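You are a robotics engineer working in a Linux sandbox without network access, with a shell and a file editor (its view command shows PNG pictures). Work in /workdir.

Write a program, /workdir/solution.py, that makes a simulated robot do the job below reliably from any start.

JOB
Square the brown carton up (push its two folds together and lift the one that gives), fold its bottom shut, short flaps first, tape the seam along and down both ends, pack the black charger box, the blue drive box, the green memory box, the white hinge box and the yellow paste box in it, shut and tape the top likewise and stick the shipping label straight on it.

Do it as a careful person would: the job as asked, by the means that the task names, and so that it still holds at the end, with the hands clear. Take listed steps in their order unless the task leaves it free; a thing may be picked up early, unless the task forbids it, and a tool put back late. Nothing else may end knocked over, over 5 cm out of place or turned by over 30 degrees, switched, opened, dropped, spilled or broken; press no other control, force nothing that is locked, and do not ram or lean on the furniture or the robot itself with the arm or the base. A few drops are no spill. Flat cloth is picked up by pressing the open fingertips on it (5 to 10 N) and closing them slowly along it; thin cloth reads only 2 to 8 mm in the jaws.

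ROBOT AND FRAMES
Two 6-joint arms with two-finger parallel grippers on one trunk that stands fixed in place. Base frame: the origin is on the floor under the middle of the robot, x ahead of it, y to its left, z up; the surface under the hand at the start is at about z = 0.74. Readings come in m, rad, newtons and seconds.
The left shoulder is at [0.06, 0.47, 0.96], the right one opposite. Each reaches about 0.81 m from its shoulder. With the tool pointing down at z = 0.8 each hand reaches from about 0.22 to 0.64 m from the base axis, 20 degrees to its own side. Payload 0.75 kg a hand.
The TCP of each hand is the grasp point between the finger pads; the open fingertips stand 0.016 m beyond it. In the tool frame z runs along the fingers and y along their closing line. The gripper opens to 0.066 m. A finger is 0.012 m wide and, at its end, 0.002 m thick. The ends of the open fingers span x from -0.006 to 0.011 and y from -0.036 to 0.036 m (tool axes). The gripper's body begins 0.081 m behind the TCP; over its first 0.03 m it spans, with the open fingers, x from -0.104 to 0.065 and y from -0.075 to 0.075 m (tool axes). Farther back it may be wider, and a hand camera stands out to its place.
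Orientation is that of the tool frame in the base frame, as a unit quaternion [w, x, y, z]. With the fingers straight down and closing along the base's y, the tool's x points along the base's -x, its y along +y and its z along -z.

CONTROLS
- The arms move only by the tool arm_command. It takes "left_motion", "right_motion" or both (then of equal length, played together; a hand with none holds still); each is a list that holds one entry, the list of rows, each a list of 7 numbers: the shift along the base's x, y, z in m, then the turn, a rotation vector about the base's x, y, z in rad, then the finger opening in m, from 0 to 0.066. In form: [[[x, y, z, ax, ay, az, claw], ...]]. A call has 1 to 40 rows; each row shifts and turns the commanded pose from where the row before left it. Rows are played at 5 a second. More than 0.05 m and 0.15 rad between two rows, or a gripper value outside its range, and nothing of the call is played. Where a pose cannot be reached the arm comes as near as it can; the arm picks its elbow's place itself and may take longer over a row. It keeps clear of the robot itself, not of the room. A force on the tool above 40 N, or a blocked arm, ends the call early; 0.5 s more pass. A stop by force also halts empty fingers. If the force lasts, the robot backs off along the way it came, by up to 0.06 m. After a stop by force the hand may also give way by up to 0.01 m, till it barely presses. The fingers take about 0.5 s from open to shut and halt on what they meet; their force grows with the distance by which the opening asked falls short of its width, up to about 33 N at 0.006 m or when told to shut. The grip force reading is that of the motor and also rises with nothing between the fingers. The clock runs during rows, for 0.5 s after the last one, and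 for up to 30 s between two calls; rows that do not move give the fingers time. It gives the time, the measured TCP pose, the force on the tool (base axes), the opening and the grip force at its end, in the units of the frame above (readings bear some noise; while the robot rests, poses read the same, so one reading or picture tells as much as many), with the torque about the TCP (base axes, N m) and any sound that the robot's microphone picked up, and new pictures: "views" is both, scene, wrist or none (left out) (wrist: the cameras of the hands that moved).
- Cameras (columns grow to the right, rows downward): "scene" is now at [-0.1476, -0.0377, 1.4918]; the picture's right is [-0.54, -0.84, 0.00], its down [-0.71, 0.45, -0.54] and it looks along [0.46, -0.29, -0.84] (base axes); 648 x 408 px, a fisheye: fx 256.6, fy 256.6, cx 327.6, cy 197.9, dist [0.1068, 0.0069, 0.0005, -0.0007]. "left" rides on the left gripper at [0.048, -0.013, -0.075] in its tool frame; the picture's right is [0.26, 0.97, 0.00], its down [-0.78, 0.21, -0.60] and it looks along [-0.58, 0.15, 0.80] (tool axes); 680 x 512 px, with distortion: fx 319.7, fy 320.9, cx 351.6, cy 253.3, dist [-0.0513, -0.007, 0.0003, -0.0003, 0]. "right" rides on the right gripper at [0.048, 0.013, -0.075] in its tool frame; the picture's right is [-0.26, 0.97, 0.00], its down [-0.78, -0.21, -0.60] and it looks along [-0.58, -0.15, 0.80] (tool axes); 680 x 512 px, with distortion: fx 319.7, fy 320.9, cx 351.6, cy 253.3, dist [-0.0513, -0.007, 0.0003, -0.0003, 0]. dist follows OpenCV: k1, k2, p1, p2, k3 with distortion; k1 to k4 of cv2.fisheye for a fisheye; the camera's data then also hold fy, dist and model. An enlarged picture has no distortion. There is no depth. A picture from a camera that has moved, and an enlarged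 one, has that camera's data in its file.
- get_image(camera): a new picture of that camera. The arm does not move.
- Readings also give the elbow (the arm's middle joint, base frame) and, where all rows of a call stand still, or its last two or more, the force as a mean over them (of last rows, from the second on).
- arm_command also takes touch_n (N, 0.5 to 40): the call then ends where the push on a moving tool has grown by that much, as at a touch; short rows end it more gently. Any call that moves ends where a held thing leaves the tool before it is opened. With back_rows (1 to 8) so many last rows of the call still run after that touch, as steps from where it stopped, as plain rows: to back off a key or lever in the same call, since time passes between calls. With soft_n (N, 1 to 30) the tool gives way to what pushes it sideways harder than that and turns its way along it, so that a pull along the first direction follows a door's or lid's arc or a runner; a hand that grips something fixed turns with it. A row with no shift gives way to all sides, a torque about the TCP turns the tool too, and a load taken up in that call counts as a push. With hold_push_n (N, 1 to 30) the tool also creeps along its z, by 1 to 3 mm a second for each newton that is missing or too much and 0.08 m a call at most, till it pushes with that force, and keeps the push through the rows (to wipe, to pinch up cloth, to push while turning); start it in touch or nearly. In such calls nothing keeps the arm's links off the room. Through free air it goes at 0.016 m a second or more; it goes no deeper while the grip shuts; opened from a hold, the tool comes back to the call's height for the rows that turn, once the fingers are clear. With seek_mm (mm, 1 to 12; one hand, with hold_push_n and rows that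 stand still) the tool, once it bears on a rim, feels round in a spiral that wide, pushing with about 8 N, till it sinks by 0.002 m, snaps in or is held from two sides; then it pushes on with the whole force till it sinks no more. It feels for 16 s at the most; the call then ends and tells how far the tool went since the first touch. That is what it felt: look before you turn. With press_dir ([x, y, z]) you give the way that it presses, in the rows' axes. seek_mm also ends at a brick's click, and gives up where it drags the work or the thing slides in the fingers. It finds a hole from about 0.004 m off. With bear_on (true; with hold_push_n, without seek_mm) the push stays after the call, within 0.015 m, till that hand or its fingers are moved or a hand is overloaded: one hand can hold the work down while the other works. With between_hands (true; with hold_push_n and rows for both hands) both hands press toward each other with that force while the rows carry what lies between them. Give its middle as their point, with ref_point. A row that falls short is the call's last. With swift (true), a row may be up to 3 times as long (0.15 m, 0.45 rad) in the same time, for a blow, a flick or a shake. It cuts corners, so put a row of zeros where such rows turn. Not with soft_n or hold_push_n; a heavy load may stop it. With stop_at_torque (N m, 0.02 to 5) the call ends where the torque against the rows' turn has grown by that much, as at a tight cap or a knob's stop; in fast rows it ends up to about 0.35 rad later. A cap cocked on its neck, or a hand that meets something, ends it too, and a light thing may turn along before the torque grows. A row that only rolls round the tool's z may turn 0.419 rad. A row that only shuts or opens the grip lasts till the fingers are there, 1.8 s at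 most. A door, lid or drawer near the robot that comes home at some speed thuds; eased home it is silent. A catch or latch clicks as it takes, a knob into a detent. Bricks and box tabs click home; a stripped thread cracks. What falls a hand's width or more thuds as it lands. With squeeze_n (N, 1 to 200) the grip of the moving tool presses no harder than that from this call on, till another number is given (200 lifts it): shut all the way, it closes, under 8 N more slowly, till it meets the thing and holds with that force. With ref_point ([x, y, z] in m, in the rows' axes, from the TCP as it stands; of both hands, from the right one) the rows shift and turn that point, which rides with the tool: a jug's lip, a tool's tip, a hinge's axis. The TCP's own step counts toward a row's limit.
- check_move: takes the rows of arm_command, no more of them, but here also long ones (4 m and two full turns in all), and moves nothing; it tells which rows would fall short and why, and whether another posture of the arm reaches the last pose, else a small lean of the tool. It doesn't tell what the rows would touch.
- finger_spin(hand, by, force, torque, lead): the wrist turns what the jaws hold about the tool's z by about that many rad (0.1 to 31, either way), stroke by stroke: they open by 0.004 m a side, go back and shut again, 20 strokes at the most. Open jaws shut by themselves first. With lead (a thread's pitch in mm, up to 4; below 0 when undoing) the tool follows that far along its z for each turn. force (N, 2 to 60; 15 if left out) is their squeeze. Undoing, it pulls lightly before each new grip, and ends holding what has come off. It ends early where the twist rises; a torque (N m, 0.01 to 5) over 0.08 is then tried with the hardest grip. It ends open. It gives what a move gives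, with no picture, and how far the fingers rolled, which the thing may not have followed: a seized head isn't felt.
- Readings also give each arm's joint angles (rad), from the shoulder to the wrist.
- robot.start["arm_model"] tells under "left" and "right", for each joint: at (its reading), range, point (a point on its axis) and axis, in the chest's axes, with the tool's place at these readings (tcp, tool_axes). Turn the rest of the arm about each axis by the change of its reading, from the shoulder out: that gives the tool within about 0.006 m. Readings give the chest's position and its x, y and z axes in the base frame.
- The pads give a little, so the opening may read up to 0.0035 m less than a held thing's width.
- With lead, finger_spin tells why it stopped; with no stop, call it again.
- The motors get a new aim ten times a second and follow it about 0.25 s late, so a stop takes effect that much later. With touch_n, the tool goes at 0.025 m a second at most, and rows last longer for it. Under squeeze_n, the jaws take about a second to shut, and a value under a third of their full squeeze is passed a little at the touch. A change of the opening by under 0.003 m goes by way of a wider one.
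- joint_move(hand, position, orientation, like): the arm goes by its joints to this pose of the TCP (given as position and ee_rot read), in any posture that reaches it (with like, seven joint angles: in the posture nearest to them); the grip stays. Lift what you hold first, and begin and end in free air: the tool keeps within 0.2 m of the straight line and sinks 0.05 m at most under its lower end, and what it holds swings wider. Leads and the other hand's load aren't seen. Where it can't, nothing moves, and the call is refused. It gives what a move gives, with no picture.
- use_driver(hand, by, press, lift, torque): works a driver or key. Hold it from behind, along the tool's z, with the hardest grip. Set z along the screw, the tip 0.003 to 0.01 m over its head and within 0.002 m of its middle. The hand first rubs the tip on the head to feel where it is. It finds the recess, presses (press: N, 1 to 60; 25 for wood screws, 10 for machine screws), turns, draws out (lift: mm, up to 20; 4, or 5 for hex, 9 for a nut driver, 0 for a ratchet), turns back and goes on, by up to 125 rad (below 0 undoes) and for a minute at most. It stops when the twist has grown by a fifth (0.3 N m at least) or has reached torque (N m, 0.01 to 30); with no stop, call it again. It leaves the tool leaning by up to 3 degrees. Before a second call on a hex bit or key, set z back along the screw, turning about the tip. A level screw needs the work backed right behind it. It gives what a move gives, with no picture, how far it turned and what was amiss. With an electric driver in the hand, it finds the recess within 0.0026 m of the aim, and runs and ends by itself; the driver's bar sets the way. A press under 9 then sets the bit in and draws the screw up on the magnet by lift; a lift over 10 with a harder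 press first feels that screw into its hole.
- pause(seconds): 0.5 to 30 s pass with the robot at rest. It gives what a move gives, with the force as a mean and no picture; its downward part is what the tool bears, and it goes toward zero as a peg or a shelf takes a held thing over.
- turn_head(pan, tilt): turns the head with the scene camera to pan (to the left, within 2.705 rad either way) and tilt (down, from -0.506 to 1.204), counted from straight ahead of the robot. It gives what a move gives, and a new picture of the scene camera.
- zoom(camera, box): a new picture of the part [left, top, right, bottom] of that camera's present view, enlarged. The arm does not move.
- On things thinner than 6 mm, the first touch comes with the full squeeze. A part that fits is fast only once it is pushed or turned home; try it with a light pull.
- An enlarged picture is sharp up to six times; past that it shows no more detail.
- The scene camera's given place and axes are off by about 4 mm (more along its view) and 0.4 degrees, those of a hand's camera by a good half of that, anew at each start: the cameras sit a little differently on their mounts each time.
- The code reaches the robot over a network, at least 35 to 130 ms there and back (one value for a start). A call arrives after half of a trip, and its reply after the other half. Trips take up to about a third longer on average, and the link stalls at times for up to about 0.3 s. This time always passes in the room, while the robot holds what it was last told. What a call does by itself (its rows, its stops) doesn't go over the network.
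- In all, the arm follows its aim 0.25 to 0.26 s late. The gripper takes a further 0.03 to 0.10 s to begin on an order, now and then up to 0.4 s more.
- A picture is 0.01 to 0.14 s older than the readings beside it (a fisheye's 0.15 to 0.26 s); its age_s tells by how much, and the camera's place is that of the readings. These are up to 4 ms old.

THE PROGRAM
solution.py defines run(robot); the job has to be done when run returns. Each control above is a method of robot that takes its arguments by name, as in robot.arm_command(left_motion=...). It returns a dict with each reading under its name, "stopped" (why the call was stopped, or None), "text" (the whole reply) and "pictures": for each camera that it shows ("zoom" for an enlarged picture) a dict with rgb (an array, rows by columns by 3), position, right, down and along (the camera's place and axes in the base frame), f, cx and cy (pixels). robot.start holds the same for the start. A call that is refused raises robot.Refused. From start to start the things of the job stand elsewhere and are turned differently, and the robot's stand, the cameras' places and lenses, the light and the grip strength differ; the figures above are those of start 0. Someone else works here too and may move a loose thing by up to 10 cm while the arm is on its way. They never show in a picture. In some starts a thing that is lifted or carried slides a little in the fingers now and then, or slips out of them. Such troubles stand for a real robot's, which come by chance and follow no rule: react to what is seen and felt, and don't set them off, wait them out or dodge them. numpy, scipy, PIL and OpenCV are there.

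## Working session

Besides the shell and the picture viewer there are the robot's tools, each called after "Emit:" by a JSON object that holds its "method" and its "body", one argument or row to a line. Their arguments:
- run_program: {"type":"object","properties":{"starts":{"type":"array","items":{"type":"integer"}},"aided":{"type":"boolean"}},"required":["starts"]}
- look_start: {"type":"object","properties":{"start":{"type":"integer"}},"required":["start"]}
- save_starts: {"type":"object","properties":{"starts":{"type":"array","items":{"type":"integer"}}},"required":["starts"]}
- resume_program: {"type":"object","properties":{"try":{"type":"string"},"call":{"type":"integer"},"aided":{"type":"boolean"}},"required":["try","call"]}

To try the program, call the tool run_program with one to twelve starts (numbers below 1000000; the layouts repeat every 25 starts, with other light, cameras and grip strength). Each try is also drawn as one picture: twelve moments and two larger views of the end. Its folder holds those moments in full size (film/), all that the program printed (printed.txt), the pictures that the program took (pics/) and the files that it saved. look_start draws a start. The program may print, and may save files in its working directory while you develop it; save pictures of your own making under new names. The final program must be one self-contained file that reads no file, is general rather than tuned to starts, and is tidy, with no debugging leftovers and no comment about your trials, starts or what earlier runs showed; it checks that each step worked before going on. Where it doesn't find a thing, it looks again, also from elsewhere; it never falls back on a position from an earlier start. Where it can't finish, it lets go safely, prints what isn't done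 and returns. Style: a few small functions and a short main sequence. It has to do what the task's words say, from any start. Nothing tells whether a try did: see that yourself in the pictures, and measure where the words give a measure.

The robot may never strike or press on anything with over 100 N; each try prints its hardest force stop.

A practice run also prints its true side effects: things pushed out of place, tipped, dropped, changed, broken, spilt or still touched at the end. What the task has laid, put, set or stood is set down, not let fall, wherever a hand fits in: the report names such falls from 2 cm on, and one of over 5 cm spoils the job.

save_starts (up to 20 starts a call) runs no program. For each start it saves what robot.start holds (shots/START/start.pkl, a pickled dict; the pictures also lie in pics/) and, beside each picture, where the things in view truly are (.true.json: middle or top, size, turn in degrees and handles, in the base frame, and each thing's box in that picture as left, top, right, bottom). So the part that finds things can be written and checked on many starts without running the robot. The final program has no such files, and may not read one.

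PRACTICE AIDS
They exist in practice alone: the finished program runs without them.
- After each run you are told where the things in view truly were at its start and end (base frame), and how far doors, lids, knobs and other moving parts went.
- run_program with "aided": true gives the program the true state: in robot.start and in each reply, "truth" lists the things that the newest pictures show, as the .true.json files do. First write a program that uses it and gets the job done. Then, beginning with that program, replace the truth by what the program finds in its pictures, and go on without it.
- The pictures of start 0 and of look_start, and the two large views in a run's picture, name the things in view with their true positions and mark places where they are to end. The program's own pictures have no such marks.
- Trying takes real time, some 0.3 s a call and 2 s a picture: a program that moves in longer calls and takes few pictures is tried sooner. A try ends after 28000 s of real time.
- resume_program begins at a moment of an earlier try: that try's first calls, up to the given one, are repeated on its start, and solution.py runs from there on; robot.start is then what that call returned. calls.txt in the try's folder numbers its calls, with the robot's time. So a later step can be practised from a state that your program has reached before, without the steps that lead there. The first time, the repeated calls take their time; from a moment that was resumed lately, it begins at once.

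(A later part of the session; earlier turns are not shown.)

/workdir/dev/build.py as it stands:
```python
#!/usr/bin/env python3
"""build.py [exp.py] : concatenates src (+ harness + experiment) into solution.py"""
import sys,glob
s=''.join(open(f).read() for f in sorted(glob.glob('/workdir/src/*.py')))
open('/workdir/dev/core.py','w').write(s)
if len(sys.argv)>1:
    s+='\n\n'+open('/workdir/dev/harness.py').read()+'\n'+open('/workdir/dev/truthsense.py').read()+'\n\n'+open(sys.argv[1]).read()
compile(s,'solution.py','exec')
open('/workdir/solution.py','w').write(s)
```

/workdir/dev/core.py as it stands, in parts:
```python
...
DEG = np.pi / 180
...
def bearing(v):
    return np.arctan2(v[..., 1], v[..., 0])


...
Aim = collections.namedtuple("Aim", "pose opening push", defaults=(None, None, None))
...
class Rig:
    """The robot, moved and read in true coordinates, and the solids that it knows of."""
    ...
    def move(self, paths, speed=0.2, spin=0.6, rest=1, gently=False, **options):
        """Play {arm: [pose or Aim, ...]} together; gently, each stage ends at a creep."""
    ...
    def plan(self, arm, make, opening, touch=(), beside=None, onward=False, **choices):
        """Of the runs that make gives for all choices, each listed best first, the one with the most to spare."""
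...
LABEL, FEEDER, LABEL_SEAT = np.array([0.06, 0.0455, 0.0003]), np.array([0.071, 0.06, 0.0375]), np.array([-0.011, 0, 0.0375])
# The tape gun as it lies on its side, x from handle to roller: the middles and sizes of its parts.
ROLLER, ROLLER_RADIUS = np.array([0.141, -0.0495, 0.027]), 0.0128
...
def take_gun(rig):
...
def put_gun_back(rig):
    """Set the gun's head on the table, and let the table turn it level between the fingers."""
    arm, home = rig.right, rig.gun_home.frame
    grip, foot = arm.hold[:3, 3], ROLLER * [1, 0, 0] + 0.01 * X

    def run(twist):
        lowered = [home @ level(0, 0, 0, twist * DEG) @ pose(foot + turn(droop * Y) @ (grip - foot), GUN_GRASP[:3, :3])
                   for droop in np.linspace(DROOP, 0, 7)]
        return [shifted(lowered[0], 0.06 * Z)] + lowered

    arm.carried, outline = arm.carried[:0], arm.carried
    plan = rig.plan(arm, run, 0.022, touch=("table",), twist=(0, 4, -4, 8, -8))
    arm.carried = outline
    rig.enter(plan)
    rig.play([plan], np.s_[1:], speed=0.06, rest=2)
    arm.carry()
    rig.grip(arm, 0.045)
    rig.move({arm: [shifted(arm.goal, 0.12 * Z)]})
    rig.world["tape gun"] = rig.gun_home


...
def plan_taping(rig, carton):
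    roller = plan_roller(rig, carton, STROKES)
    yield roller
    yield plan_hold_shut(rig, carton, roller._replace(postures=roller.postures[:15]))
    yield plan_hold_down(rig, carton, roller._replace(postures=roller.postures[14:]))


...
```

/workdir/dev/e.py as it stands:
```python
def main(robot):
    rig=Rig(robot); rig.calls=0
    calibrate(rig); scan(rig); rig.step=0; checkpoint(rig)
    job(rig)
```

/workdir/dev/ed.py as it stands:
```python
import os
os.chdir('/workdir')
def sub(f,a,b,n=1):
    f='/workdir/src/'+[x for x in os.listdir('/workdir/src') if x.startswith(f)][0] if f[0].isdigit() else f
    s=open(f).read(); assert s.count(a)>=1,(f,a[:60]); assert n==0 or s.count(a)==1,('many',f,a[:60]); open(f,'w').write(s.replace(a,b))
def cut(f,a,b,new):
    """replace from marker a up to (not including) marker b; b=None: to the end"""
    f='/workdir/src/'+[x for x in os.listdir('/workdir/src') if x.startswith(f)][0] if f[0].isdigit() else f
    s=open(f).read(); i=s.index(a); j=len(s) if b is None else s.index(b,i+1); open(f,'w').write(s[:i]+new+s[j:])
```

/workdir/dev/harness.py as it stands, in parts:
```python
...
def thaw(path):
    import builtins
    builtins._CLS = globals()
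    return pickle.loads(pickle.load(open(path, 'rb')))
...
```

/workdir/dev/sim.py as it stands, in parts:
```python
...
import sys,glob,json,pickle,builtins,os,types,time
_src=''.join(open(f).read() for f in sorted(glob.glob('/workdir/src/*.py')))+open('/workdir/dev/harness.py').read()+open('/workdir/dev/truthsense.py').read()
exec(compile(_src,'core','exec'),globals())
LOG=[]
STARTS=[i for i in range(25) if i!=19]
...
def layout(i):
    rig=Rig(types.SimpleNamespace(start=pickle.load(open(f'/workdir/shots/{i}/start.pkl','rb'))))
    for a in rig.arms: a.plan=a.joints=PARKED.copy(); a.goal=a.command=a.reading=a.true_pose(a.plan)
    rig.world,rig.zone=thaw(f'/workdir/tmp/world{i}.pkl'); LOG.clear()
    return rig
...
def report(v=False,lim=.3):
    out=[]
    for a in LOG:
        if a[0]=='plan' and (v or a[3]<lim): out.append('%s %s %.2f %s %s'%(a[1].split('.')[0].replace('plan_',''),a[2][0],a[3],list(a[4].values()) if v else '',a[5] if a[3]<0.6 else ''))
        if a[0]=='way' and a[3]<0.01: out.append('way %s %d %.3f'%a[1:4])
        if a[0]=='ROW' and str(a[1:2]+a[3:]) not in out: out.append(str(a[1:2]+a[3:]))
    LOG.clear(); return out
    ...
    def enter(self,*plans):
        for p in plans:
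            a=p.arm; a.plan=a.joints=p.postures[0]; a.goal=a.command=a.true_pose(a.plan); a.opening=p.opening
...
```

```bash
cd /workdir && cat > tmp/g1.py <<'EOF'
import sys; sys.path.insert(0,'/workdir/dev')
import sim
from sim import *
def grip(self,arm,opening,**k):
    self.move({arm:[Aim(opening=opening)]}); arm.width=opening+.006 if opening else .02
Rig.grip=grip
for i in STARTS:
    rig=layout(i)
    f=f'/workdir/tmp/dry/w{i}_4.pkl'
    if not os.path.exists(f): continue
    rig.world=thaw(f); g=rig.world['tape gun'].frame
    try:
        take_gun(rig); a=report(True); q0=rig.right.plan.copy()
        first, shut, _ = plan_taping(rig, rig.world['carton']); rig.enter(first); q1=rig.right.plan.copy(); LOG.clear()
        put_gun_back(rig); b=report(True)
    except Failed as e: print(i,e,report(True)); continue
    print(i,np.round(g[:2,3],2),round(bearing(g[:3,0])/DEG),a,b,np.round(q0[[3,5]],2),np.round(q1[[3,5]],2),np.round(rig.right.plan[[3,5]],2))
print(rig.right.limits)
EOF
python3 tmp/g1.py
```

```text
0 [ 0.51 -0.6 ] 17 ['gun_grasp r 0.91 [0] '] ['put_gun_back r 0.88 [0] '] [0.   2.46] [ 0.9  -0.75] [0.   2.46]
1 [ 0.4  -0.72] 11 ['gun_grasp r 0.58 [8] body/wall@20%'] ['put_gun_back r 0.75 [-8] '] [0.   2.33] [ 0.9  -0.75] [0.   2.34]
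2 [ 0.4  -0.52] 10 ['gun_grasp r 0.90 [0] '] ['put_gun_back r 0.88 [0] '] [0.   2.72] [ 0.9  -0.75] [0.   2.72]
3 [ 0.4  -0.62] 10 ['gun_grasp r 0.91 [0] '] ['put_gun_back r 0.88 [0] '] [0.   2.42] [ 0.9  -0.75] [0.   2.42]
4 [ 0.54 -0.64] 9 ['gun_grasp r 0.90 [0] '] ['put_gun_back r 0.88 [0] '] [0.   2.54] [ 0.89 -0.71] [0.   2.54]
5 [ 0.45 -0.47] 8 ['gun_grasp r 0.76 [-8] '] ['put_gun_back r 0.71 [8] '] [0.   2.79] [ 0.89 -0.71] [0.   2.77]
6 [ 0.47 -0.45] 6 ['gun_grasp r 0.49 [-8] q6@0%'] ['put_gun_back r 0.45 [8] q6@0%'] [0.   2.89] [ 0.9  -0.75] [0.   2.87]
7 [ 0.5  -0.47] 11 ['gun_grasp r 0.79 [-4] '] ['put_gun_back r 0.78 [8] '] [0.   2.81] [ 0.89 -0.66] [0.   2.73]
8 [ 0.42 -0.61] -7 ['gun_grasp r 0.90 [0] '] ['put_gun_back r 0.84 [4] '] [0.  2.8] [ 0.92 -0.82] [0.   2.72]
9 [ 0.45 -0.62] 10 ['gun_grasp r 0.40 [8] body/wall@20%'] ['put_gun_back r 0.66 [-8] '] [0.   2.62] [ 0.9  -0.75] [0.   2.64]
10 [ 0.53 -0.55] 13 ['gun_grasp r 0.90 [0] '] ['put_gun_back r 0.88 [0] '] [0.   2.66] [ 0.9  -0.75] [0.   2.66]
11 [ 0.42 -0.47] 16 ['gun_grasp r 0.90 [0] '] ['put_gun_back r 0.84 [4] '] [0.   2.77] [ 0.9  -0.75] [0.   2.69]
12 [ 0.48 -0.41] -3 ['gun_grasp r 0.26 [4] body/carto@0%', 'way right 17 0.008'] ['put_gun_back r 0.02 [4] q6@0%', "('right', 'enter')", "('right', 'put_gun_back')"] [ 0.   -2.88] [ 0.88 -0.68] [ 0.   -3.03]
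13 [ 0.44 -0.48] 7 ['gun_grasp r 0.76 [-8] '] ['put_gun_back r 0.77 [8] '] [0.   2.76] [ 0.91 -0.79] [0.   2.74]
14 the right arm cannot get at its work ['gun_grasp r -0.88 [-8] body/carto@30%']
15 [ 0.43 -0.63] 14 ['gun_grasp r 0.91 [0] '] ['put_gun_back r 0.89 [0] '] [0.   2.35] [ 0.9  -0.75] [-0.    2.35]
16 [ 0.37 -0.63] 15 ['gun_grasp r 0.92 [0] '] ['put_gun_back r 0.89 [0] '] [0.   2.22] [ 0.9  -0.75] [0.   2.21]
17 [ 0.42 -0.47] 3 ['gun_grasp r 0.55 [-8] q6@70%'] ['put_gun_back r 0.49 [8] q6@0%'] [0.   2.87] [ 0.9  -0.75] [0.   2.85]
18 [ 0.41 -0.52] 10 ['gun_grasp r 0.90 [0] '] ['put_gun_back r 0.88 [0] '] [0.  2.7] [ 0.9  -0.75] [0.  2.7]
20 [ 0.5  -0.47] 10 ['gun_grasp r 0.77 [-4] '] ['put_gun_back r 0.77 [8] '] [0.   2.82] [ 0.9  -0.75] [0.   2.73]
21 [ 0.5 -0.5] 14 ['gun_grasp r 0.90 [0] '] ['put_gun_back r 0.88 [0] '] [0.   2.74] [ 0.89 -0.71] [0.   2.74]
22 [ 0.53 -0.46] 7 ['gun_grasp r 0.62 [-8] '] ['put_gun_back r 0.57 [8] q6@0%'] [0.   2.85] [ 0.89 -0.66] [0.   2.83]
23 [ 0.43 -0.54] 0 ['gun_grasp r 0.76 [-4] '] ['put_gun_back r 0.77 [8] '] [0.   2.82] [ 0.9  -0.75] [0.   2.73]
[[-3.054 -1.815  0.035 -3.054 -1.833 -3.054]
 [ 3.054  1.222  3.107  3.054  2.199  3.054]]
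```

```bash
cd /workdir && python3 - <<'EOF'
import sys; sys.path.insert(0,'dev')
from ed import *
sub('70','plan = rig.plan(arm, run, 0.022, touch=("table",), twist=(0, 4, -4, 8, -8))','plan = rig.plan(arm, run, 0.022, touch=("table",), twist=(0, 5, -5, 10, -10, 15, -15))')
EOF
python3 dev/build.py dev/e.py
```

```text
(no output)
```

Emit:
{"method": "run_program", "body": {
  "starts": [2,3,5,6,10,12,14,18,19,20,21,24],
  "aided": true
}}

```text
start 2: the program ran to its end; ended at 980 s after 367 calls; force stops 1, the hardest at 50 N; side effects: sp gun is still touched; picture: runs/070_start2/film.png
truly, at the start (base frame, m): black charger box middle [0.281, 0.257, 0.758], turned 86.0 degrees; brown carton inside top [0.365, -0.075, 0.833], turned -90.0 degrees; blue drive box middle [0.385, 0.147, 0.751], turned -76.0 degrees; green memory box middle [0.487, 0.086, 0.749], turned -163.0 degrees; white hinge box middle [0.608, -0.11, 0.754], turned -93.0 degrees; yellow paste box middle [0.618, -0.277, 0.751], turned -74.0 degrees; shipping label middle [0.508, 0.2, 0.815], turned -90.0 degrees; brown carton back wall middle [0.41, -0.255, 0.752], turned to 178.0 degrees (shut 90.0, open 0.0); brown carton back bottom flap middle [0.314, -0.255, 0.752], turned to 0.0 degrees (shut 90.0, open 0.0); brown carton back top flap middle [0.506, -0.255, 0.752], turned to 0.0 degrees (shut 90.0, open 0.0); brown carton front bottom flap middle [0.314, -0.075, 0.742], turned to 0.0 degrees (shut 90.0, open 0.0); brown carton left wall middle [0.41, -0.045, 0.749], turned to 2.0 degrees (shut 90.0, open 0.0); brown carton left bottom flap middle [0.318, -0.045, 0.749], turned to 0.0 degrees (shut 90.0, open 0.0); brown carton front top flap middle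 [0.506, -0.075, 0.742], turned to 0.0 degrees (shut 90.0, open 0.0); brown carton left top flap middle [0.502, -0.045, 0.749], turned to 0.0 degrees (shut 90.0, open 0.0); label feeder middle [0.531, 0.2, 0.777], turned -90.0 degrees
truly, at the end (base frame, m): brown carton middle [0.488, -0.163, 0.792], turned -61.0 degrees; shipping label middle [0.508, 0.2, 0.815], turned -90.0 degrees; red tape gun middle [0.418, -0.514, 0.775], turned 10.0 degrees; brown carton left top flap middle [0.372, -0.142, 0.839], turned to 90.0 degrees (shut 90.0, open 0.0); brown carton front top flap middle [0.448, -0.185, 0.843], turned to 90.2 degrees (shut 90.0, open 0.0); brown carton left wall middle [0.349, -0.102, 0.792], turned to 89.3 degrees (shut 90.0, open 0.0); brown carton back top flap middle [0.369, -0.232, 0.843], turned to 90.1 degrees (shut 90.0, open 0.0); brown carton left bottom flap middle [0.372, -0.142, 0.745], turned to 89.7 degrees (shut 90.0, open 0.0); brown carton back wall middle [0.329, -0.254, 0.792], turned to 90.7 degrees (shut 90.0, open 0.0); label feeder middle [0.531, 0.2, 0.777], turned -90.0 degrees; leaflet middle [0.799, -0.225, 0.873], turned -90.0 degrees; lithium cell middle [0.421, 0.343, 0.755], turned -90.0 degrees; lithium cell middle [0.459, 0.343, 0.755], turned -90.0 degrees; lithium cell middle [0.383, 0.343, 0.755], turned -90.0 degrees; lithium cell middle [0.345, 0.343, 0.755], turned 90.0 degrees
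truly, parts that move: brown carton back wall turns from 90 (shut) to 0 (open) degrees: 178 at the start, 45 to 178 on the way, 90.7 at the end; brown carton back bottom flap turns from 90 (shut) to 0 (open) degrees: 0 at the start, 0 to 90.3 on the way, 90 at the end; brown carton back top flap turns from 90 (shut) to 0 (open) degrees: 0 at the start, 0 to 90.3 on the way, 90.1 at the end; brown carton front bottom flap turns from 90 (shut) to 0 (open) degrees: 0 at the start, 0 to 90.3 on the way, 90 at the end; brown carton left wall turns from 90 (shut) to 0 (open) degrees: 2 at the start, 2 to 135 on the way, 89.3 at the end; brown carton left bottom flap turns from 90 (shut) to 0 (open) degrees: 0 at the start, 0 to 150.8 on the way, 89.7 at the end; brown carton front top flap turns from 90 (shut) to 0 (open) degrees: 0 at the start, -0.8 to 90.3 on the way, 90.2 at the end; brown carton left top flap turns from 90 (shut) to 0 (open) degrees: 0 at the start, 0 to 142.5 on the way, 90 at the end
ERR step 15 call 367 a move was cut short (stopped in row 25 (right hand): the force on the tool passed its limit at 50 N ['tape_seam', 'put_gun_back', 'play', 'move']

start 3: the program ran to its end; ended at 835 s after 305 calls; force stops 0; side effects: none; picture: runs/070_start3/film.png
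truly, at the start (base frame, m): brown carton middle [0.41, -0.175, 0.742], turned -90.0 degrees; black charger box middle [0.295, 0.09, 0.758], turned -87.0 degrees; brown carton inside top [0.365, -0.175, 0.833], turned -90.0 degrees; blue drive box middle [0.393, 0.057, 0.751], turned -57.0 degrees; green memory box middle [0.622, -0.089, 0.749], turned 118.0 degrees; white hinge box middle [0.608, -0.21, 0.754], turned -93.0 degrees; yellow paste box middle [0.625, -0.383, 0.751], turned 74.0 degrees; shipping label middle [0.508, 0.1, 0.815], turned -90.0 degrees; label feeder middle [0.531, 0.1, 0.777], turned -90.0 degrees; brown carton back wall middle [0.41, -0.355, 0.752], turned to 178.0 degrees (shut 90.0, open 0.0); brown carton left bottom flap middle [0.318, -0.145, 0.749], turned to 0.0 degrees (shut 90.0, open 0.0); brown carton left wall middle [0.41, -0.145, 0.749], turned to 2.0 degrees (shut 90.0, open 0.0); brown carton back bottom flap middle [0.314, -0.355, 0.752], turned to 0.0 degrees (shut 90.0, open 0.0); brown carton back top flap middle [0.506, -0.355, 0.752], turned to 0.0 degrees (shut 90.0, open 0.0); lithium cell middle [0.346, 0.243, 0.755], turned 90.0 degrees; lithium cell middle [0.384, 0.243, 0.755], turned -90.0 degrees
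truly, at the end (base frame, m): brown carton middle [0.483, -0.171, 0.792], turned -59.0 degrees; brown carton inside top [0.404, -0.218, 0.748], turned -59.0 degrees; blue drive box middle [0.438, -0.306, 0.758], turned 28.0 degrees; yellow paste box middle [0.41, -0.213, 0.818], turned 32.0 degrees; shipping label middle [0.508, 0.1, 0.815], turned -90.0 degrees; brown carton back top flap middle [0.328, -0.269, 0.889], turned to 0.7 degrees (shut 90.0, open 0.0); brown carton front top flap middle [0.483, -0.171, 0.889], turned to 0.8 degrees (shut 90.0, open 0.0); brown carton left top flap middle [0.368, -0.154, 0.839], turned to 90.4 degrees (shut 90.0, open 0.0); brown carton right top flap middle [0.443, -0.287, 0.843], turned to 85.1 degrees (shut 90.0, open 0.0); brown carton left wall middle [0.343, -0.115, 0.792], turned to 88.0 degrees (shut 90.0, open 0.0); brown carton back wall middle [0.328, -0.27, 0.792], turned to 92.0 degrees (shut 90.0, open 0.0); brown carton left bottom flap middle [0.368, -0.154, 0.745], turned to 89.7 degrees (shut 90.0, open 0.0); grey pack shell middle [0.318, 0.54, 0.746], turned -90.0 degrees; brown carton back bottom flap middle [0.367, -0.246, 0.742], turned to 90.0 degrees (shut 90.0, open 0.0); brown carton right wall middle [0.467, -0.325, 0.792], turned to 88.0 degrees (shut 90.0, open 0.0); brown carton front bottom flap middle [0.444, -0.194, 0.742], turned to 90.0 degrees (shut 90.0, open 0.0)
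truly, parts that move: brown carton back wall turns from 90 (shut) to 0 (open) degrees: 178 at the start, 45 to 178 on the way, 92 at the end; brown carton left bottom flap turns from 90 (shut) to 0 (open) degrees: 0 at the start, 0 to 149.4 on the way, 89.7 at the end; brown carton left wall turns from 90 (shut) to 0 (open) degrees: 2 at the start, 2 to 135 on the way, 88 at the end; brown carton back bottom flap turns from 90 (shut) to 0 (open) degrees: 0 at the start, 0 to 90.3 on the way, 90 at the end; brown carton back top flap turns from 90 (shut) to 0 (open) degrees: 0 at the start, 0 to 1.2 on the way, 0.7 at the end; brown carton front bottom flap turns from 90 (shut) to 0 (open) degrees: 0 at the start, 0 to 90.3 on the way, 90 at the end; brown carton left top flap turns from 90 (shut) to 0 (open) degrees: 0 at the start, 0 to 147.8 on the way, 90.4 at the end; brown carton front top flap turns from 90 (shut) to 0 (open) degrees: 0 at the start, -1 to 1 on the way, 0.8 at the end
ERR step 14 call 305 a move was cut short (out of reach) ['fold_long_flaps', 'enter', 'travel', 'move']

start 5: the program ran to its end; ended at 196 s after 89 calls; force stops 0; side effects: none; picture: runs/070_start5/film.png
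truly, at the start (base frame, m): black charger box middle [0.44, 0.222, 0.758], turned 34.0 degrees; brown carton inside top [0.299, -0.149, 0.833], turned -66.0 degrees; blue drive box middle [0.448, 0.085, 0.751], turned -2.0 degrees; green memory box middle [0.571, 0.033, 0.749], turned 18.0 degrees; white hinge box middle [0.628, -0.17, 0.754], turned 55.0 degrees; yellow paste box middle [0.643, -0.293, 0.751], turned 83.0 degrees; shipping label middle [0.576, 0.187, 0.815], turned -63.0 degrees; grey pack shell middle [0.318, 0.64, 0.746], turned -90.0 degrees; brown carton left wall middle [0.327, -0.103, 0.749], turned to 2.0 degrees (shut 90.0, open 0.0); brown carton left bottom flap middle [0.243, -0.141, 0.749], turned to 0.0 degrees (shut 90.0, open 0.0); brown carton front bottom flap middle [0.252, -0.17, 0.742], turned to 0.0 degrees (shut 90.0, open 0.0); brown carton left top flap middle [0.411, -0.065, 0.749], turned to 0.0 degrees (shut 90.0, open 0.0); brown carton front top flap middle [0.427, -0.091, 0.742], turned to 0.0 degrees (shut 90.0, open 0.0); lithium cell middle [0.346, 0.427, 0.755], turned -90.0 degrees; lithium cell middle [0.384, 0.427, 0.755], turned -90.0 degrees; lithium cell middle [0.422, 0.427, 0.755], turned 90.0 degrees
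truly, at the end (base frame, m): brown carton middle [0.391, -0.085, 0.742], turned -63.0 degrees; black charger box middle [0.44, 0.222, 0.758], turned 34.0 degrees; brown carton inside top [0.351, -0.106, 0.833], turned -63.0 degrees; blue drive box middle [0.307, 0.246, 0.751], turned 71.0 degrees; green memory box middle [0.571, 0.033, 0.749], turned 18.0 degrees; white hinge box middle [0.668, -0.406, 0.754], turned 6.0 degrees; yellow paste box middle [0.698, -0.526, 0.751], turned -5.0 degrees; shipping label middle [0.576, 0.187, 0.815], turned -63.0 degrees; brown carton right wall middle [0.486, -0.273, 0.745], turned to 2.0 degrees (shut 90.0, open 0.0); red tape gun middle [0.446, -0.471, 0.769], turned 8.0 degrees; brown carton left wall middle [0.377, -0.058, 0.749], turned to 2.0 degrees (shut 90.0, open 0.0); brown carton back wall middle [0.472, -0.246, 0.752], turned to 178.0 degrees (shut 90.0, open 0.0); brown carton left top flap middle [0.459, -0.017, 0.749], turned to 0.0 degrees (shut 90.0, open 0.0); brown carton right top flap middle [0.568, -0.231, 0.745], turned to -0.0 degrees (shut 90.0, open 0.0); brown carton back bottom flap middle [0.386, -0.289, 0.752], turned to 0.0 degrees (shut 90.0, open 0.0); brown carton back top flap middle [0.558, -0.202, 0.752], turned to 0.0 degrees (shut 90.0, open 0.0)
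truly, parts that move: brown carton left wall turns from 90 (shut) to 0 (open) degrees: 2 at the start, 2 to 2 on the way, 2 at the end; brown carton left bottom flap turns from 90 (shut) to 0 (open) degrees: 0 at the start, 0 to 0 on the way, 0 at the end; brown carton front bottom flap turns from 90 (shut) to 0 (open) degrees: 0 at the start, 0 to 0.1 on the way, 0.1 at the end; brown carton left top flap turns from 90 (shut) to 0 (open) degrees: 0 at the start, 0 to 0 on the way, 0 at the end; brown carton front top flap turns from 90 (shut) to 0 (open) degrees: 0 at the start, 0 to 0.1 on the way, 0.1 at the end; brown carton back wall turns from 90 (shut) to 0 (open) degrees: 178 at the start, 178 to 178 on the way, 178 at the end; brown carton back bottom flap turns from 90 (shut) to 0 (open) degrees: 0 at the start, 0 to 0 on the way, 0 at the end; brown carton back top flap turns from 90 (shut) to 0 (open) degrees: 0 at the start, 0 to 0 on the way, 0 at the end
ERR step 0 call 89 the carton is no longer where it was ['persist', '<lambda>', 'square_up', 'approach']

start 6: the program ran to its end; ended at 547 s after 192 calls; force stops 0; side effects: none; picture: runs/070_start6/film.png
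truly, at the start (base frame, m): black charger box middle [0.33, 0.221, 0.758], turned 158.0 degrees; brown carton inside top [0.399, -0.052, 0.833], turned -94.0 degrees; blue drive box middle [0.436, 0.255, 0.751], turned -96.0 degrees; green memory box middle [0.723, 0.247, 0.749], turned 143.0 degrees; white hinge box middle [0.666, -0.078, 0.754], turned 17.0 degrees; yellow paste box middle [0.637, -0.257, 0.751], turned 105.0 degrees; shipping label middle [0.545, 0.227, 0.815], turned -82.0 degrees; brown carton back bottom flap middle [0.336, -0.228, 0.752], turned to 0.0 degrees (shut 90.0, open 0.0); brown carton front bottom flap middle [0.347, -0.049, 0.742], turned to 0.0 degrees (shut 90.0, open 0.0); brown carton left bottom flap middle [0.353, -0.019, 0.749], turned to 0.0 degrees (shut 90.0, open 0.0); brown carton back wall middle [0.432, -0.234, 0.752], turned to 178.0 degrees (shut 90.0, open 0.0); brown carton left wall middle [0.445, -0.025, 0.749], turned to 2.0 degrees (shut 90.0, open 0.0); brown carton back top flap middle [0.528, -0.24, 0.752], turned to 0.0 degrees (shut 90.0, open 0.0); brown carton front top flap middle [0.54, -0.061, 0.742], turned to 0.0 degrees (shut 90.0, open 0.0); brown carton left top flap middle [0.538, -0.03, 0.749], turned to 0.0 degrees (shut 90.0, open 0.0); label feeder middle [0.568, 0.231, 0.777], turned -82.0 degrees
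truly, at the end (base frame, m): brown carton middle [0.435, -0.306, 0.792], turned -91.0 degrees; black charger box middle [0.33, 0.221, 0.758], turned 158.0 degrees; brown carton inside top [0.344, -0.305, 0.748], turned -91.0 degrees; blue drive box middle [0.436, 0.255, 0.751], turned -96.0 degrees; green memory box middle [0.723, 0.247, 0.749], turned 143.0 degrees; white hinge box middle [0.666, -0.078, 0.754], turned 17.0 degrees; yellow paste box middle [0.637, -0.257, 0.751], turned 105.0 degrees; shipping label middle [0.545, 0.227, 0.815], turned -82.0 degrees; brown carton right top flap middle [0.342, -0.43, 0.885], turned to 0.0 degrees (shut 90.0, open 0.0); brown carton back top flap middle [0.253, -0.31, 0.889], turned to 1.1 degrees (shut 90.0, open 0.0); brown carton front top flap middle [0.435, -0.306, 0.889], turned to 0.7 degrees (shut 90.0, open 0.0); brown carton right wall middle [0.342, -0.43, 0.792], turned to 87.9 degrees (shut 90.0, open 0.0); lithium cell middle [0.396, 0.477, 0.755], turned -90.0 degrees; lithium cell middle [0.434, 0.477, 0.755], turned -90.0 degrees; red tape gun middle [0.469, -0.452, 0.769], turned 21.0 degrees; lithium cell middle [0.396, 0.393, 0.755], turned 90.0 degrees
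truly, parts that move: brown carton back bottom flap turns from 90 (shut) to 0 (open) degrees: 0 at the start, 0 to 90.4 on the way, 90.2 at the end; brown carton front bottom flap turns from 90 (shut) to 0 (open) degrees: 0 at the start, 0 to 90.3 on the way, 90.2 at the end; brown carton left bottom flap turns from 90 (shut) to 0 (open) degrees: 0 at the start, 0 to 151 on the way, 90 at the end; brown carton back wall turns from 90 (shut) to 0 (open) degrees: 178 at the start, 45 to 178 on the way, 92.1 at the end; brown carton left wall turns from 90 (shut) to 0 (open) degrees: 2 at the start, 2 to 135 on the way, 87.9 at the end; brown carton back top flap turns from 90 (shut) to 0 (open) degrees: 0 at the start, 0 to 1.1 on the way, 1.1 at the end; brown carton front top flap turns from 90 (shut) to 0 (open) degrees: 0 at the start, -1.1 to 1 on the way, 0.7 at the end; brown carton left top flap turns from 90 (shut) to 0 (open) degrees: 0 at the start, 0 to 0 on the way, -0 at the end
ERR step 6 call 192 tuple index out of range ['best_option', 'plans_for', 'plan_clasp', 'middle']

start 10: the program ran to its end; ended at 1272 s after 479 calls; force stops 0; side effects: none; picture: runs/070_start10/film.png
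truly, at the start (base frame, m): brown carton middle [0.406, -0.179, 0.742], turned -71.0 degrees; black charger box middle [0.338, 0.028, 0.758], turned 109.0 degrees; brown carton inside top [0.364, -0.193, 0.833], turned -71.0 degrees; blue drive box middle [0.443, 0.101, 0.751], turned -69.0 degrees; green memory box middle [0.644, -0.105, 0.749], turned 169.0 degrees; white hinge box middle [0.676, -0.231, 0.754], turned -145.0 degrees; yellow paste box middle [0.652, -0.353, 0.751], turned -69.0 degrees; shipping label middle [0.561, 0.036, 0.815], turned -85.0 degrees; brown carton left wall middle [0.396, -0.15, 0.749], turned to 2.0 degrees (shut 90.0, open 0.0); brown carton left top flap middle [0.484, -0.12, 0.749], turned to 0.0 degrees (shut 90.0, open 0.0); brown carton left bottom flap middle [0.309, -0.18, 0.749], turned to 0.0 degrees (shut 90.0, open 0.0); brown carton back wall middle [0.465, -0.349, 0.752], turned to 178.0 degrees (shut 90.0, open 0.0); brown carton back bottom flap middle [0.374, -0.38, 0.752], turned to 0.0 degrees (shut 90.0, open 0.0); label feeder middle [0.584, 0.038, 0.777], turned -85.0 degrees; brown carton front top flap middle [0.497, -0.147, 0.742], turned to 0.0 degrees (shut 90.0, open 0.0); lithium cell middle [0.396, 0.243, 0.755], turned 90.0 degrees
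truly, at the end (base frame, m): brown carton middle [0.485, -0.169, 0.792], turned -60.0 degrees; shipping label middle [0.374, -0.231, 0.845], turned -150.0 degrees; brown carton right top flap middle [0.444, -0.282, 0.839], turned to 90.0 degrees (shut 90.0, open 0.0); grey pack shell middle [0.368, 0.54, 0.746], turned -90.0 degrees; brown carton back top flap middle [0.366, -0.24, 0.843], turned to 90.2 degrees (shut 90.0, open 0.0); brown carton right wall middle [0.467, -0.321, 0.792], turned to 89.3 degrees (shut 90.0, open 0.0); brown carton back wall middle [0.327, -0.263, 0.792], turned to 90.7 degrees (shut 90.0, open 0.0); lithium cell middle [0.396, 0.327, 0.755], turned -90.0 degrees; lithium cell middle [0.434, 0.327, 0.755], turned -90.0 degrees; red tape gun middle [0.548, -0.566, 0.769], turned 13.0 degrees; lithium cell middle [0.472, 0.327, 0.755], turned 90.0 degrees; brown carton front top flap middle [0.445, -0.192, 0.843], turned to 90.2 degrees (shut 90.0, open 0.0); lithium cell middle [0.51, 0.327, 0.755], turned 90.0 degrees; lithium cell middle [0.396, 0.243, 0.755], turned 90.0 degrees; brown carton left top flap middle [0.368, -0.15, 0.839], turned to 90.0 degrees (shut 90.0, open 0.0)
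truly, parts that move: brown carton left wall turns from 90 (shut) to 0 (open) degrees: 2 at the start, 2 to 135 on the way, 89.3 at the end; brown carton left top flap turns from 90 (shut) to 0 (open) degrees: 0 at the start, 0 to 142.5 on the way, 90 at the end; brown carton left bottom flap turns from 90 (shut) to 0 (open) degrees: 0 at the start, 0 to 147.4 on the way, 89.7 at the end; brown carton back wall turns from 90 (shut) to 0 (open) degrees: 178 at the start, 45 to 178 on the way, 90.7 at the end; brown carton back bottom flap turns from 90 (shut) to 0 (open) degrees: 0 at the start, 0 to 90.3 on the way, 90 at the end; brown carton front top flap turns from 90 (shut) to 0 (open) degrees: 0 at the start, -2.5 to 90.3 on the way, 90.2 at the end; brown carton back top flap turns from 90 (shut) to 0 (open) degrees: 0 at the start, 0 to 90.3 on the way, 90.2 at the end; brown carton front bottom flap turns from 90 (shut) to 0 (open) degrees: 0 at the start, 0 to 90.3 on the way, 90 at the end
END

start 12: the program ran to its end; ended at 373 s after 141 calls; force stops 1, the hardest at 46 N; side effects: none; picture: runs/070_start12/film.png
truly, at the start (base frame, m): brown carton middle [0.415, -0.048, 0.742], turned -91.0 degrees; black charger box middle [0.332, 0.167, 0.758], turned -125.0 degrees; brown carton inside top [0.371, -0.047, 0.833], turned -91.0 degrees; blue drive box middle [0.374, 0.294, 0.751], turned 168.0 degrees; green memory box middle [0.626, -0.061, 0.749], turned -1.0 degrees; white hinge box middle [0.578, 0.128, 0.754], turned 140.0 degrees; yellow paste box middle [0.629, -0.213, 0.751], turned 76.0 degrees; shipping label middle [0.587, 0.263, 0.815], turned -87.0 degrees; brown carton front bottom flap middle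 [0.319, -0.046, 0.742], turned to 0.0 degrees (shut 90.0, open 0.0); brown carton left bottom flap middle [0.324, -0.016, 0.749], turned to 0.0 degrees (shut 90.0, open 0.0); brown carton left wall middle [0.416, -0.018, 0.749], turned to 2.0 degrees (shut 90.0, open 0.0); brown carton back bottom flap middle [0.315, -0.226, 0.752], turned to 0.0 degrees (shut 90.0, open 0.0); brown carton back wall middle [0.411, -0.228, 0.752], turned to 178.0 degrees (shut 90.0, open 0.0); brown carton left top flap middle [0.508, -0.02, 0.749], turned to 0.0 degrees (shut 90.0, open 0.0); brown carton front top flap middle [0.512, -0.051, 0.742], turned to 0.0 degrees (shut 90.0, open 0.0); brown carton back top flap middle [0.507, -0.23, 0.752], turned to 0.0 degrees (shut 90.0, open 0.0)
truly, at the end (base frame, m): brown carton middle [0.343, -0.239, 0.881], turned -57.0 degrees; black charger box middle [0.332, 0.167, 0.758], turned -125.0 degrees; brown carton inside top [0.42, -0.188, 0.926], turned -57.0 degrees; blue drive box middle [0.374, 0.294, 0.751], turned 168.0 degrees; green memory box middle [0.626, -0.061, 0.749], turned -1.0 degrees; white hinge box middle [0.578, 0.128, 0.754], turned 140.0 degrees; shipping label middle [0.587, 0.263, 0.815], turned -87.0 degrees; red tape gun middle [0.49, -0.414, 0.769], turned -3.0 degrees; brown carton left bottom flap middle [0.379, -0.128, 0.928], turned to 90.9 degrees (shut 90.0, open 0.0); brown carton back bottom flap middle [0.462, -0.168, 0.932], turned to 90.3 degrees (shut 90.0, open 0.0); brown carton left wall middle [0.355, -0.089, 0.881], turned to 87.9 degrees (shut 90.0, open 0.0); brown carton right top flap middle [0.489, -0.293, 0.789], turned to -0.0 degrees (shut 90.0, open 0.0); brown carton back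 wall middle [0.5, -0.143, 0.881], turned to 92.1 degrees (shut 90.0, open 0.0); brown carton front bottom flap middle [0.382, -0.213, 0.932], turned to 90.2 degrees (shut 90.0, open 0.0); brown carton front top flap middle [0.344, -0.238, 0.785], turned to 0.6 degrees (shut 90.0, open 0.0); brown carton left top flap middle [0.355, -0.089, 0.789], turned to -0.0 degrees (shut 90.0, open 0.0)
truly, parts that move: brown carton front bottom flap turns from 90 (shut) to 0 (open) degrees: 0 at the start, 0 to 90.3 on the way, 90.2 at the end; brown carton left bottom flap turns from 90 (shut) to 0 (open) degrees: 0 at the start, 0 to 148.8 on the way, 90.9 at the end; brown carton left wall turns from 90 (shut) to 0 (open) degrees: 2 at the start, 2 to 135 on the way, 87.9 at the end; brown carton back bottom flap turns from 90 (shut) to 0 (open) degrees: 0 at the start, 0 to 90.3 on the way, 90.3 at the end; brown carton back wall turns from 90 (shut) to 0 (open) degrees: 178 at the start, 45 to 178 on the way, 92.1 at the end; brown carton left top flap turns from 90 (shut) to 0 (open) degrees: 0 at the start, 0 to 0 on the way, -0 at the end; brown carton front top flap turns from 90 (shut) to 0 (open) degrees: 0 at the start, -1.3 to 0.6 on the way, 0.6 at the end; brown carton back top flap turns from 90 (shut) to 0 (open) degrees: 0 at the start, 0 to 0.6 on the way, 0.6 at the end
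ERR step 4 call 141 a move was cut short (stopped in row 2 (right hand): the force on the tool passed its limit at 46 N  ['tape_seam', 'put_gun_back', 'grip', 'move']

start 14: the program ran to its end; ended at 150 s after 81 calls; force stops 3, the hardest at 44 N; side effects: sp carton back is still touched; picture: runs/070_start14/film.png
truly, at the start (base frame, m): brown carton middle [0.34, -0.037, 0.742], turned -83.0 degrees; black charger box middle [0.239, 0.226, 0.758], turned -118.0 degrees; brown carton inside top [0.295, -0.043, 0.833], turned -83.0 degrees; blue drive box middle [0.342, 0.178, 0.751], turned 110.0 degrees; green memory box middle [0.642, 0.194, 0.749], turned -142.0 degrees; white hinge box middle [0.581, 0.049, 0.754], turned -47.0 degrees; yellow paste box middle [0.583, -0.236, 0.751], turned 111.0 degrees; shipping label middle [0.447, 0.189, 0.815], turned -99.0 degrees; label feeder middle [0.469, 0.186, 0.777], turned -99.0 degrees; lithium cell middle [0.41, 0.393, 0.755], turned -90.0 degrees; lithium cell middle [0.372, 0.393, 0.755], turned -90.0 degrees; lithium cell middle [0.334, 0.393, 0.755], turned -90.0 degrees; brown carton left wall middle [0.336, -0.007, 0.749], turned to 2.0 degrees (shut 90.0, open 0.0); brown carton back wall middle [0.363, -0.215, 0.752], turned to 178.0 degrees (shut 90.0, open 0.0); lithium cell middle [0.296, 0.393, 0.755], turned 90.0 degrees; brown carton left top flap middle [0.427, 0.005, 0.749], turned to 0.0 degrees (shut 90.0, open 0.0)
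truly, at the end (base frame, m): brown carton middle [0.34, -0.044, 0.743], turned -82.0 degrees; black charger box middle [0.239, 0.226, 0.758], turned -118.0 degrees; brown carton inside top [0.296, -0.05, 0.834], turned -82.0 degrees; blue drive box middle [0.365, 0.214, 0.751], turned 114.0 degrees; green memory box middle [0.642, 0.194, 0.749], turned -142.0 degrees; white hinge box middle [0.581, 0.049, 0.754], turned -47.0 degrees; yellow paste box middle [0.583, -0.236, 0.751], turned 111.0 degrees; shipping label middle [0.447, 0.189, 0.815], turned -99.0 degrees; red tape gun middle [0.441, -0.393, 0.769], turned 8.0 degrees; brown carton left wall middle [0.336, -0.014, 0.75], turned to 2.0 degrees (shut 90.0, open 0.0); brown carton back wall middle [0.365, -0.222, 0.752], turned to 178.0 degrees (shut 90.0, open 0.0); brown carton left top flap middle [0.427, -0.001, 0.75], turned to 0.0 degrees (shut 90.0, open 0.0); brown carton left bottom flap middle [0.244, -0.027, 0.75], turned to 0.0 degrees (shut 90.0, open 0.0); brown carton back top flap middle [0.46, -0.209, 0.752], turned to 0.0 degrees (shut 90.0, open 0.0); brown carton back bottom flap middle [0.269, -0.235, 0.752], turned to 0.0 degrees (shut 90.0, open 0.0); brown carton front top flap middle [0.435, -0.031, 0.743], turned to 0.0 degrees (shut 90.0, open 0.0)
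truly, parts that move: brown carton left wall turns from 90 (shut) to 0 (open) degrees: 2 at the start, 2 to 2 on the way, 2 at the end; brown carton back wall turns from 90 (shut) to 0 (open) degrees: 178 at the start, 178 to 178 on the way, 178 at the end; brown carton left top flap turns from 90 (shut) to 0 (open) degrees: 0 at the start, 0 to 0 on the way, 0 at the end; brown carton front bottom flap turns from 90 (shut) to 0 (open) degrees: 0 at the start, 0 to 0 on the way, 0 at the end; brown carton left bottom flap turns from 90 (shut) to 0 (open) degrees: 0 at the start, 0 to 0 on the way, 0 at the end; brown carton back bottom flap turns from 90 (shut) to 0 (open) degrees: 0 at the start, 0 to 0 on the way, 0 at the end; brown carton back top flap turns from 90 (shut) to 0 (open) degrees: 0 at the start, 0 to 0 on the way, 0 at the end; brown carton front top flap turns from 90 (shut) to 0 (open) degrees: 0 at the start, 0 to 0 on the way, 0 at the end
ERR step 0 call 81 a move was cut short (stopped in row 8 (right hand): the force on the tool passed its limit at 44 N  ['square_up', 'raise_fold', 'feel_surface', 'move']

start 18: the program ran to its end; ended at 384 s after 140 calls; force stops 1, the hardest at 46 N; side effects: sp gun is still touched; picture: runs/070_start18/film.png
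truly, at the start (base frame, m): brown carton middle [0.41, -0.075, 0.742], turned -90.0 degrees; black charger box middle [0.317, 0.228, 0.758], turned 56.0 degrees; brown carton inside top [0.365, -0.075, 0.833], turned -90.0 degrees; blue drive box middle [0.609, 0.061, 0.751], turned 55.0 degrees; green memory box middle [0.463, 0.089, 0.749], turned -170.0 degrees; white hinge box middle [0.632, -0.127, 0.754], turned -78.0 degrees; yellow paste box middle [0.609, -0.278, 0.751], turned 135.0 degrees; shipping label middle [0.508, 0.2, 0.815], turned -90.0 degrees; brown carton back bottom flap middle [0.314, -0.255, 0.752], turned to 0.0 degrees (shut 90.0, open 0.0); brown carton back wall middle [0.41, -0.255, 0.752], turned to 178.0 degrees (shut 90.0, open 0.0); brown carton back top flap middle [0.506, -0.255, 0.752], turned to 0.0 degrees (shut 90.0, open 0.0); brown carton front bottom flap middle [0.314, -0.075, 0.742], turned to 0.0 degrees (shut 90.0, open 0.0); brown carton left bottom flap middle [0.318, -0.045, 0.749], turned to 0.0 degrees (shut 90.0, open 0.0); brown carton left wall middle [0.41, -0.045, 0.749], turned to 2.0 degrees (shut 90.0, open 0.0); label feeder middle [0.531, 0.2, 0.777], turned -90.0 degrees; brown carton front top flap middle [0.506, -0.075, 0.742], turned to 0.0 degrees (shut 90.0, open 0.0)
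truly, at the end (base frame, m): brown carton middle [0.371, -0.288, 0.881], turned -43.0 degrees; black charger box middle [0.317, 0.228, 0.758], turned 56.0 degrees; brown carton inside top [0.433, -0.221, 0.926], turned -43.0 degrees; blue drive box middle [0.609, 0.061, 0.751], turned 55.0 degrees; green memory box middle [0.463, 0.089, 0.749], turned -170.0 degrees; white hinge box middle [0.632, -0.127, 0.754], turned -78.0 degrees; shipping label middle [0.508, 0.2, 0.815], turned -90.0 degrees; red tape gun middle [0.418, -0.514, 0.773], turned 10.0 degrees; brown carton left bottom flap middle [0.378, -0.172, 0.927], turned to 91.7 degrees (shut 90.0, open 0.0); brown carton back bottom flap middle [0.469, -0.191, 0.932], turned to 90.3 degrees (shut 90.0, open 0.0); brown carton left wall middle [0.346, -0.14, 0.881], turned to 88.0 degrees (shut 90.0, open 0.0); brown carton back wall middle [0.5, -0.158, 0.881], turned to 92.0 degrees (shut 90.0, open 0.0); brown carton front bottom flap middle [0.402, -0.255, 0.932], turned to 90.2 degrees (shut 90.0, open 0.0); brown carton left top flap middle [0.346, -0.14, 0.789], turned to -0.0 degrees (shut 90.0, open 0.0); brown carton back top flap middle [0.5, -0.158, 0.785], turned to 0.2 degrees (shut 90.0, open 0.0); brown carton front top flap middle [0.371, -0.288, 0.785], turned to 0.6 degrees (shut 90.0, open 0.0)
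truly, parts that move: brown carton back bottom flap turns from 90 (shut) to 0 (open) degrees: 0 at the start, -1.3 to 90.4 on the way, 90.3 at the end; brown carton back wall turns from 90 (shut) to 0 (open) degrees: 178 at the start, 45 to 178 on the way, 92 at the end; brown carton back top flap turns from 90 (shut) to 0 (open) degrees: 0 at the start, 0 to 0.4 on the way, 0.2 at the end; brown carton front bottom flap turns from 90 (shut) to 0 (open) degrees: 0 at the start, -0.7 to 90.4 on the way, 90.2 at the end; brown carton left bottom flap turns from 90 (shut) to 0 (open) degrees: 0 at the start, 0 to 150.1 on the way, 91.7 at the end; brown carton left wall turns from 90 (shut) to 0 (open) degrees: 2 at the start, 2 to 135 on the way, 88 at the end; brown carton front top flap turns from 90 (shut) to 0 (open) degrees: 0 at the start, -0.7 to 0.9 on the way, 0.6 at the end; brown carton left top flap turns from 90 (shut) to 0 (open) degrees: 0 at the start, 0 to 0 on the way, -0 at the end
ERR step 4 call 140 a move was cut short (stopped in row 25 (right hand): the force on the tool passed its limit at 46 N ['tape_seam', 'put_gun_back', 'play', 'move']

start 19: the program ran to its end; ended at 338 s after 132 calls; force stops 0; side effects: sp carton back bottom is still touched; sp gun is still touched; picture: runs/070_start19/film.png
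truly, at the start (base frame, m): brown carton middle [0.46, -0.025, 0.742], turned -90.0 degrees; black charger box middle [0.313, 0.214, 0.758], turned -87.0 degrees; brown carton inside top [0.415, -0.025, 0.833], turned -90.0 degrees; blue drive box middle [0.425, 0.274, 0.751], turned 50.0 degrees; green memory box middle [0.642, 0.118, 0.749], turned -72.0 degrees; white hinge box middle [0.668, -0.095, 0.754], turned 164.0 degrees; yellow paste box middle [0.648, -0.287, 0.751], turned -82.0 degrees; shipping label middle [0.558, 0.25, 0.815], turned -90.0 degrees; brown carton back bottom flap middle [0.364, -0.205, 0.752], turned to 0.0 degrees (shut 90.0, open 0.0); label feeder middle [0.581, 0.25, 0.777], turned -90.0 degrees; brown carton back wall middle [0.46, -0.205, 0.752], turned to 178.0 degrees (shut 90.0, open 0.0); brown carton front bottom flap middle [0.364, -0.025, 0.742], turned to 0.0 degrees (shut 90.0, open 0.0); brown carton left bottom flap middle [0.368, 0.005, 0.749], turned to 0.0 degrees (shut 90.0, open 0.0); lithium cell middle [0.396, 0.393, 0.755], turned 90.0 degrees; lithium cell middle [0.434, 0.393, 0.755], turned -90.0 degrees; brown carton left wall middle [0.46, 0.005, 0.749], turned to 2.0 degrees (shut 90.0, open 0.0)
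truly, at the end (base frame, m): brown carton middle [0.33, -0.265, 0.882], turned -56.0 degrees; black charger box middle [0.313, 0.214, 0.758], turned -87.0 degrees; brown carton inside top [0.406, -0.214, 0.926], turned -56.0 degrees; blue drive box middle [0.425, 0.274, 0.751], turned 50.0 degrees; green memory box middle [0.642, 0.118, 0.749], turned -72.0 degrees; white hinge box middle [0.668, -0.095, 0.754], turned 164.0 degrees; shipping label middle [0.558, 0.25, 0.815], turned -90.0 degrees; red tape gun middle [0.422, -0.248, 1.084], turned 180.0 degrees; brown carton left bottom flap middle [0.364, -0.153, 0.928], turned to 90.5 degrees (shut 90.0, open 0.0); brown carton left wall middle [0.339, -0.115, 0.881], turned to 88.2 degrees (shut 90.0, open 0.0); brown carton back bottom flap middle [0.447, -0.192, 0.932], turned to 90.3 degrees (shut 90.0, open 0.0); brown carton back wall middle [0.485, -0.167, 0.882], turned to 91.8 degrees (shut 90.0, open 0.0); brown carton front bottom flap middle [0.368, -0.239, 0.933], turned to 89.1 degrees (shut 90.0, open 0.0); brown carton left top flap middle [0.339, -0.115, 0.789], turned to -0.0 degrees (shut 90.0, open 0.0); brown carton back top flap middle [0.483, -0.168, 0.785], turned to 3.1 degrees (shut 90.0, open 0.0); brown carton right bottom flap middle [0.451, -0.278, 0.926], turned to 93.1 degrees (shut 90.0, open 0.0)
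truly, parts that move: brown carton back bottom flap turns from 90 (shut) to 0 (open) degrees: 0 at the start, 0 to 90.3 on the way, 90.3 at the end; brown carton back wall turns from 90 (shut) to 0 (open) degrees: 178 at the start, 45 to 178 on the way, 91.8 at the end; brown carton front bottom flap turns from 90 (shut) to 0 (open) degrees: 0 at the start, 0 to 90.3 on the way, 89.1 at the end; brown carton left bottom flap turns from 90 (shut) to 0 (open) degrees: 0 at the start, 0 to 148.1 on the way, 90.5 at the end; brown carton left wall turns from 90 (shut) to 0 (open) degrees: 2 at the start, 2 to 135 on the way, 88.2 at the end; brown carton right bottom flap turns from 90 (shut) to 0 (open) degrees: -0 at the start, -0 to 152.5 on the way, 93.1 at the end; brown carton back top flap turns from 90 (shut) to 0 (open) degrees: 0 at the start, 0 to 3.1 on the way, 3.1 at the end; brown carton front top flap turns from 90 (shut) to 0 (open) degrees: 0 at the start, 0 to 1.7 on the way, 1.7 at the end
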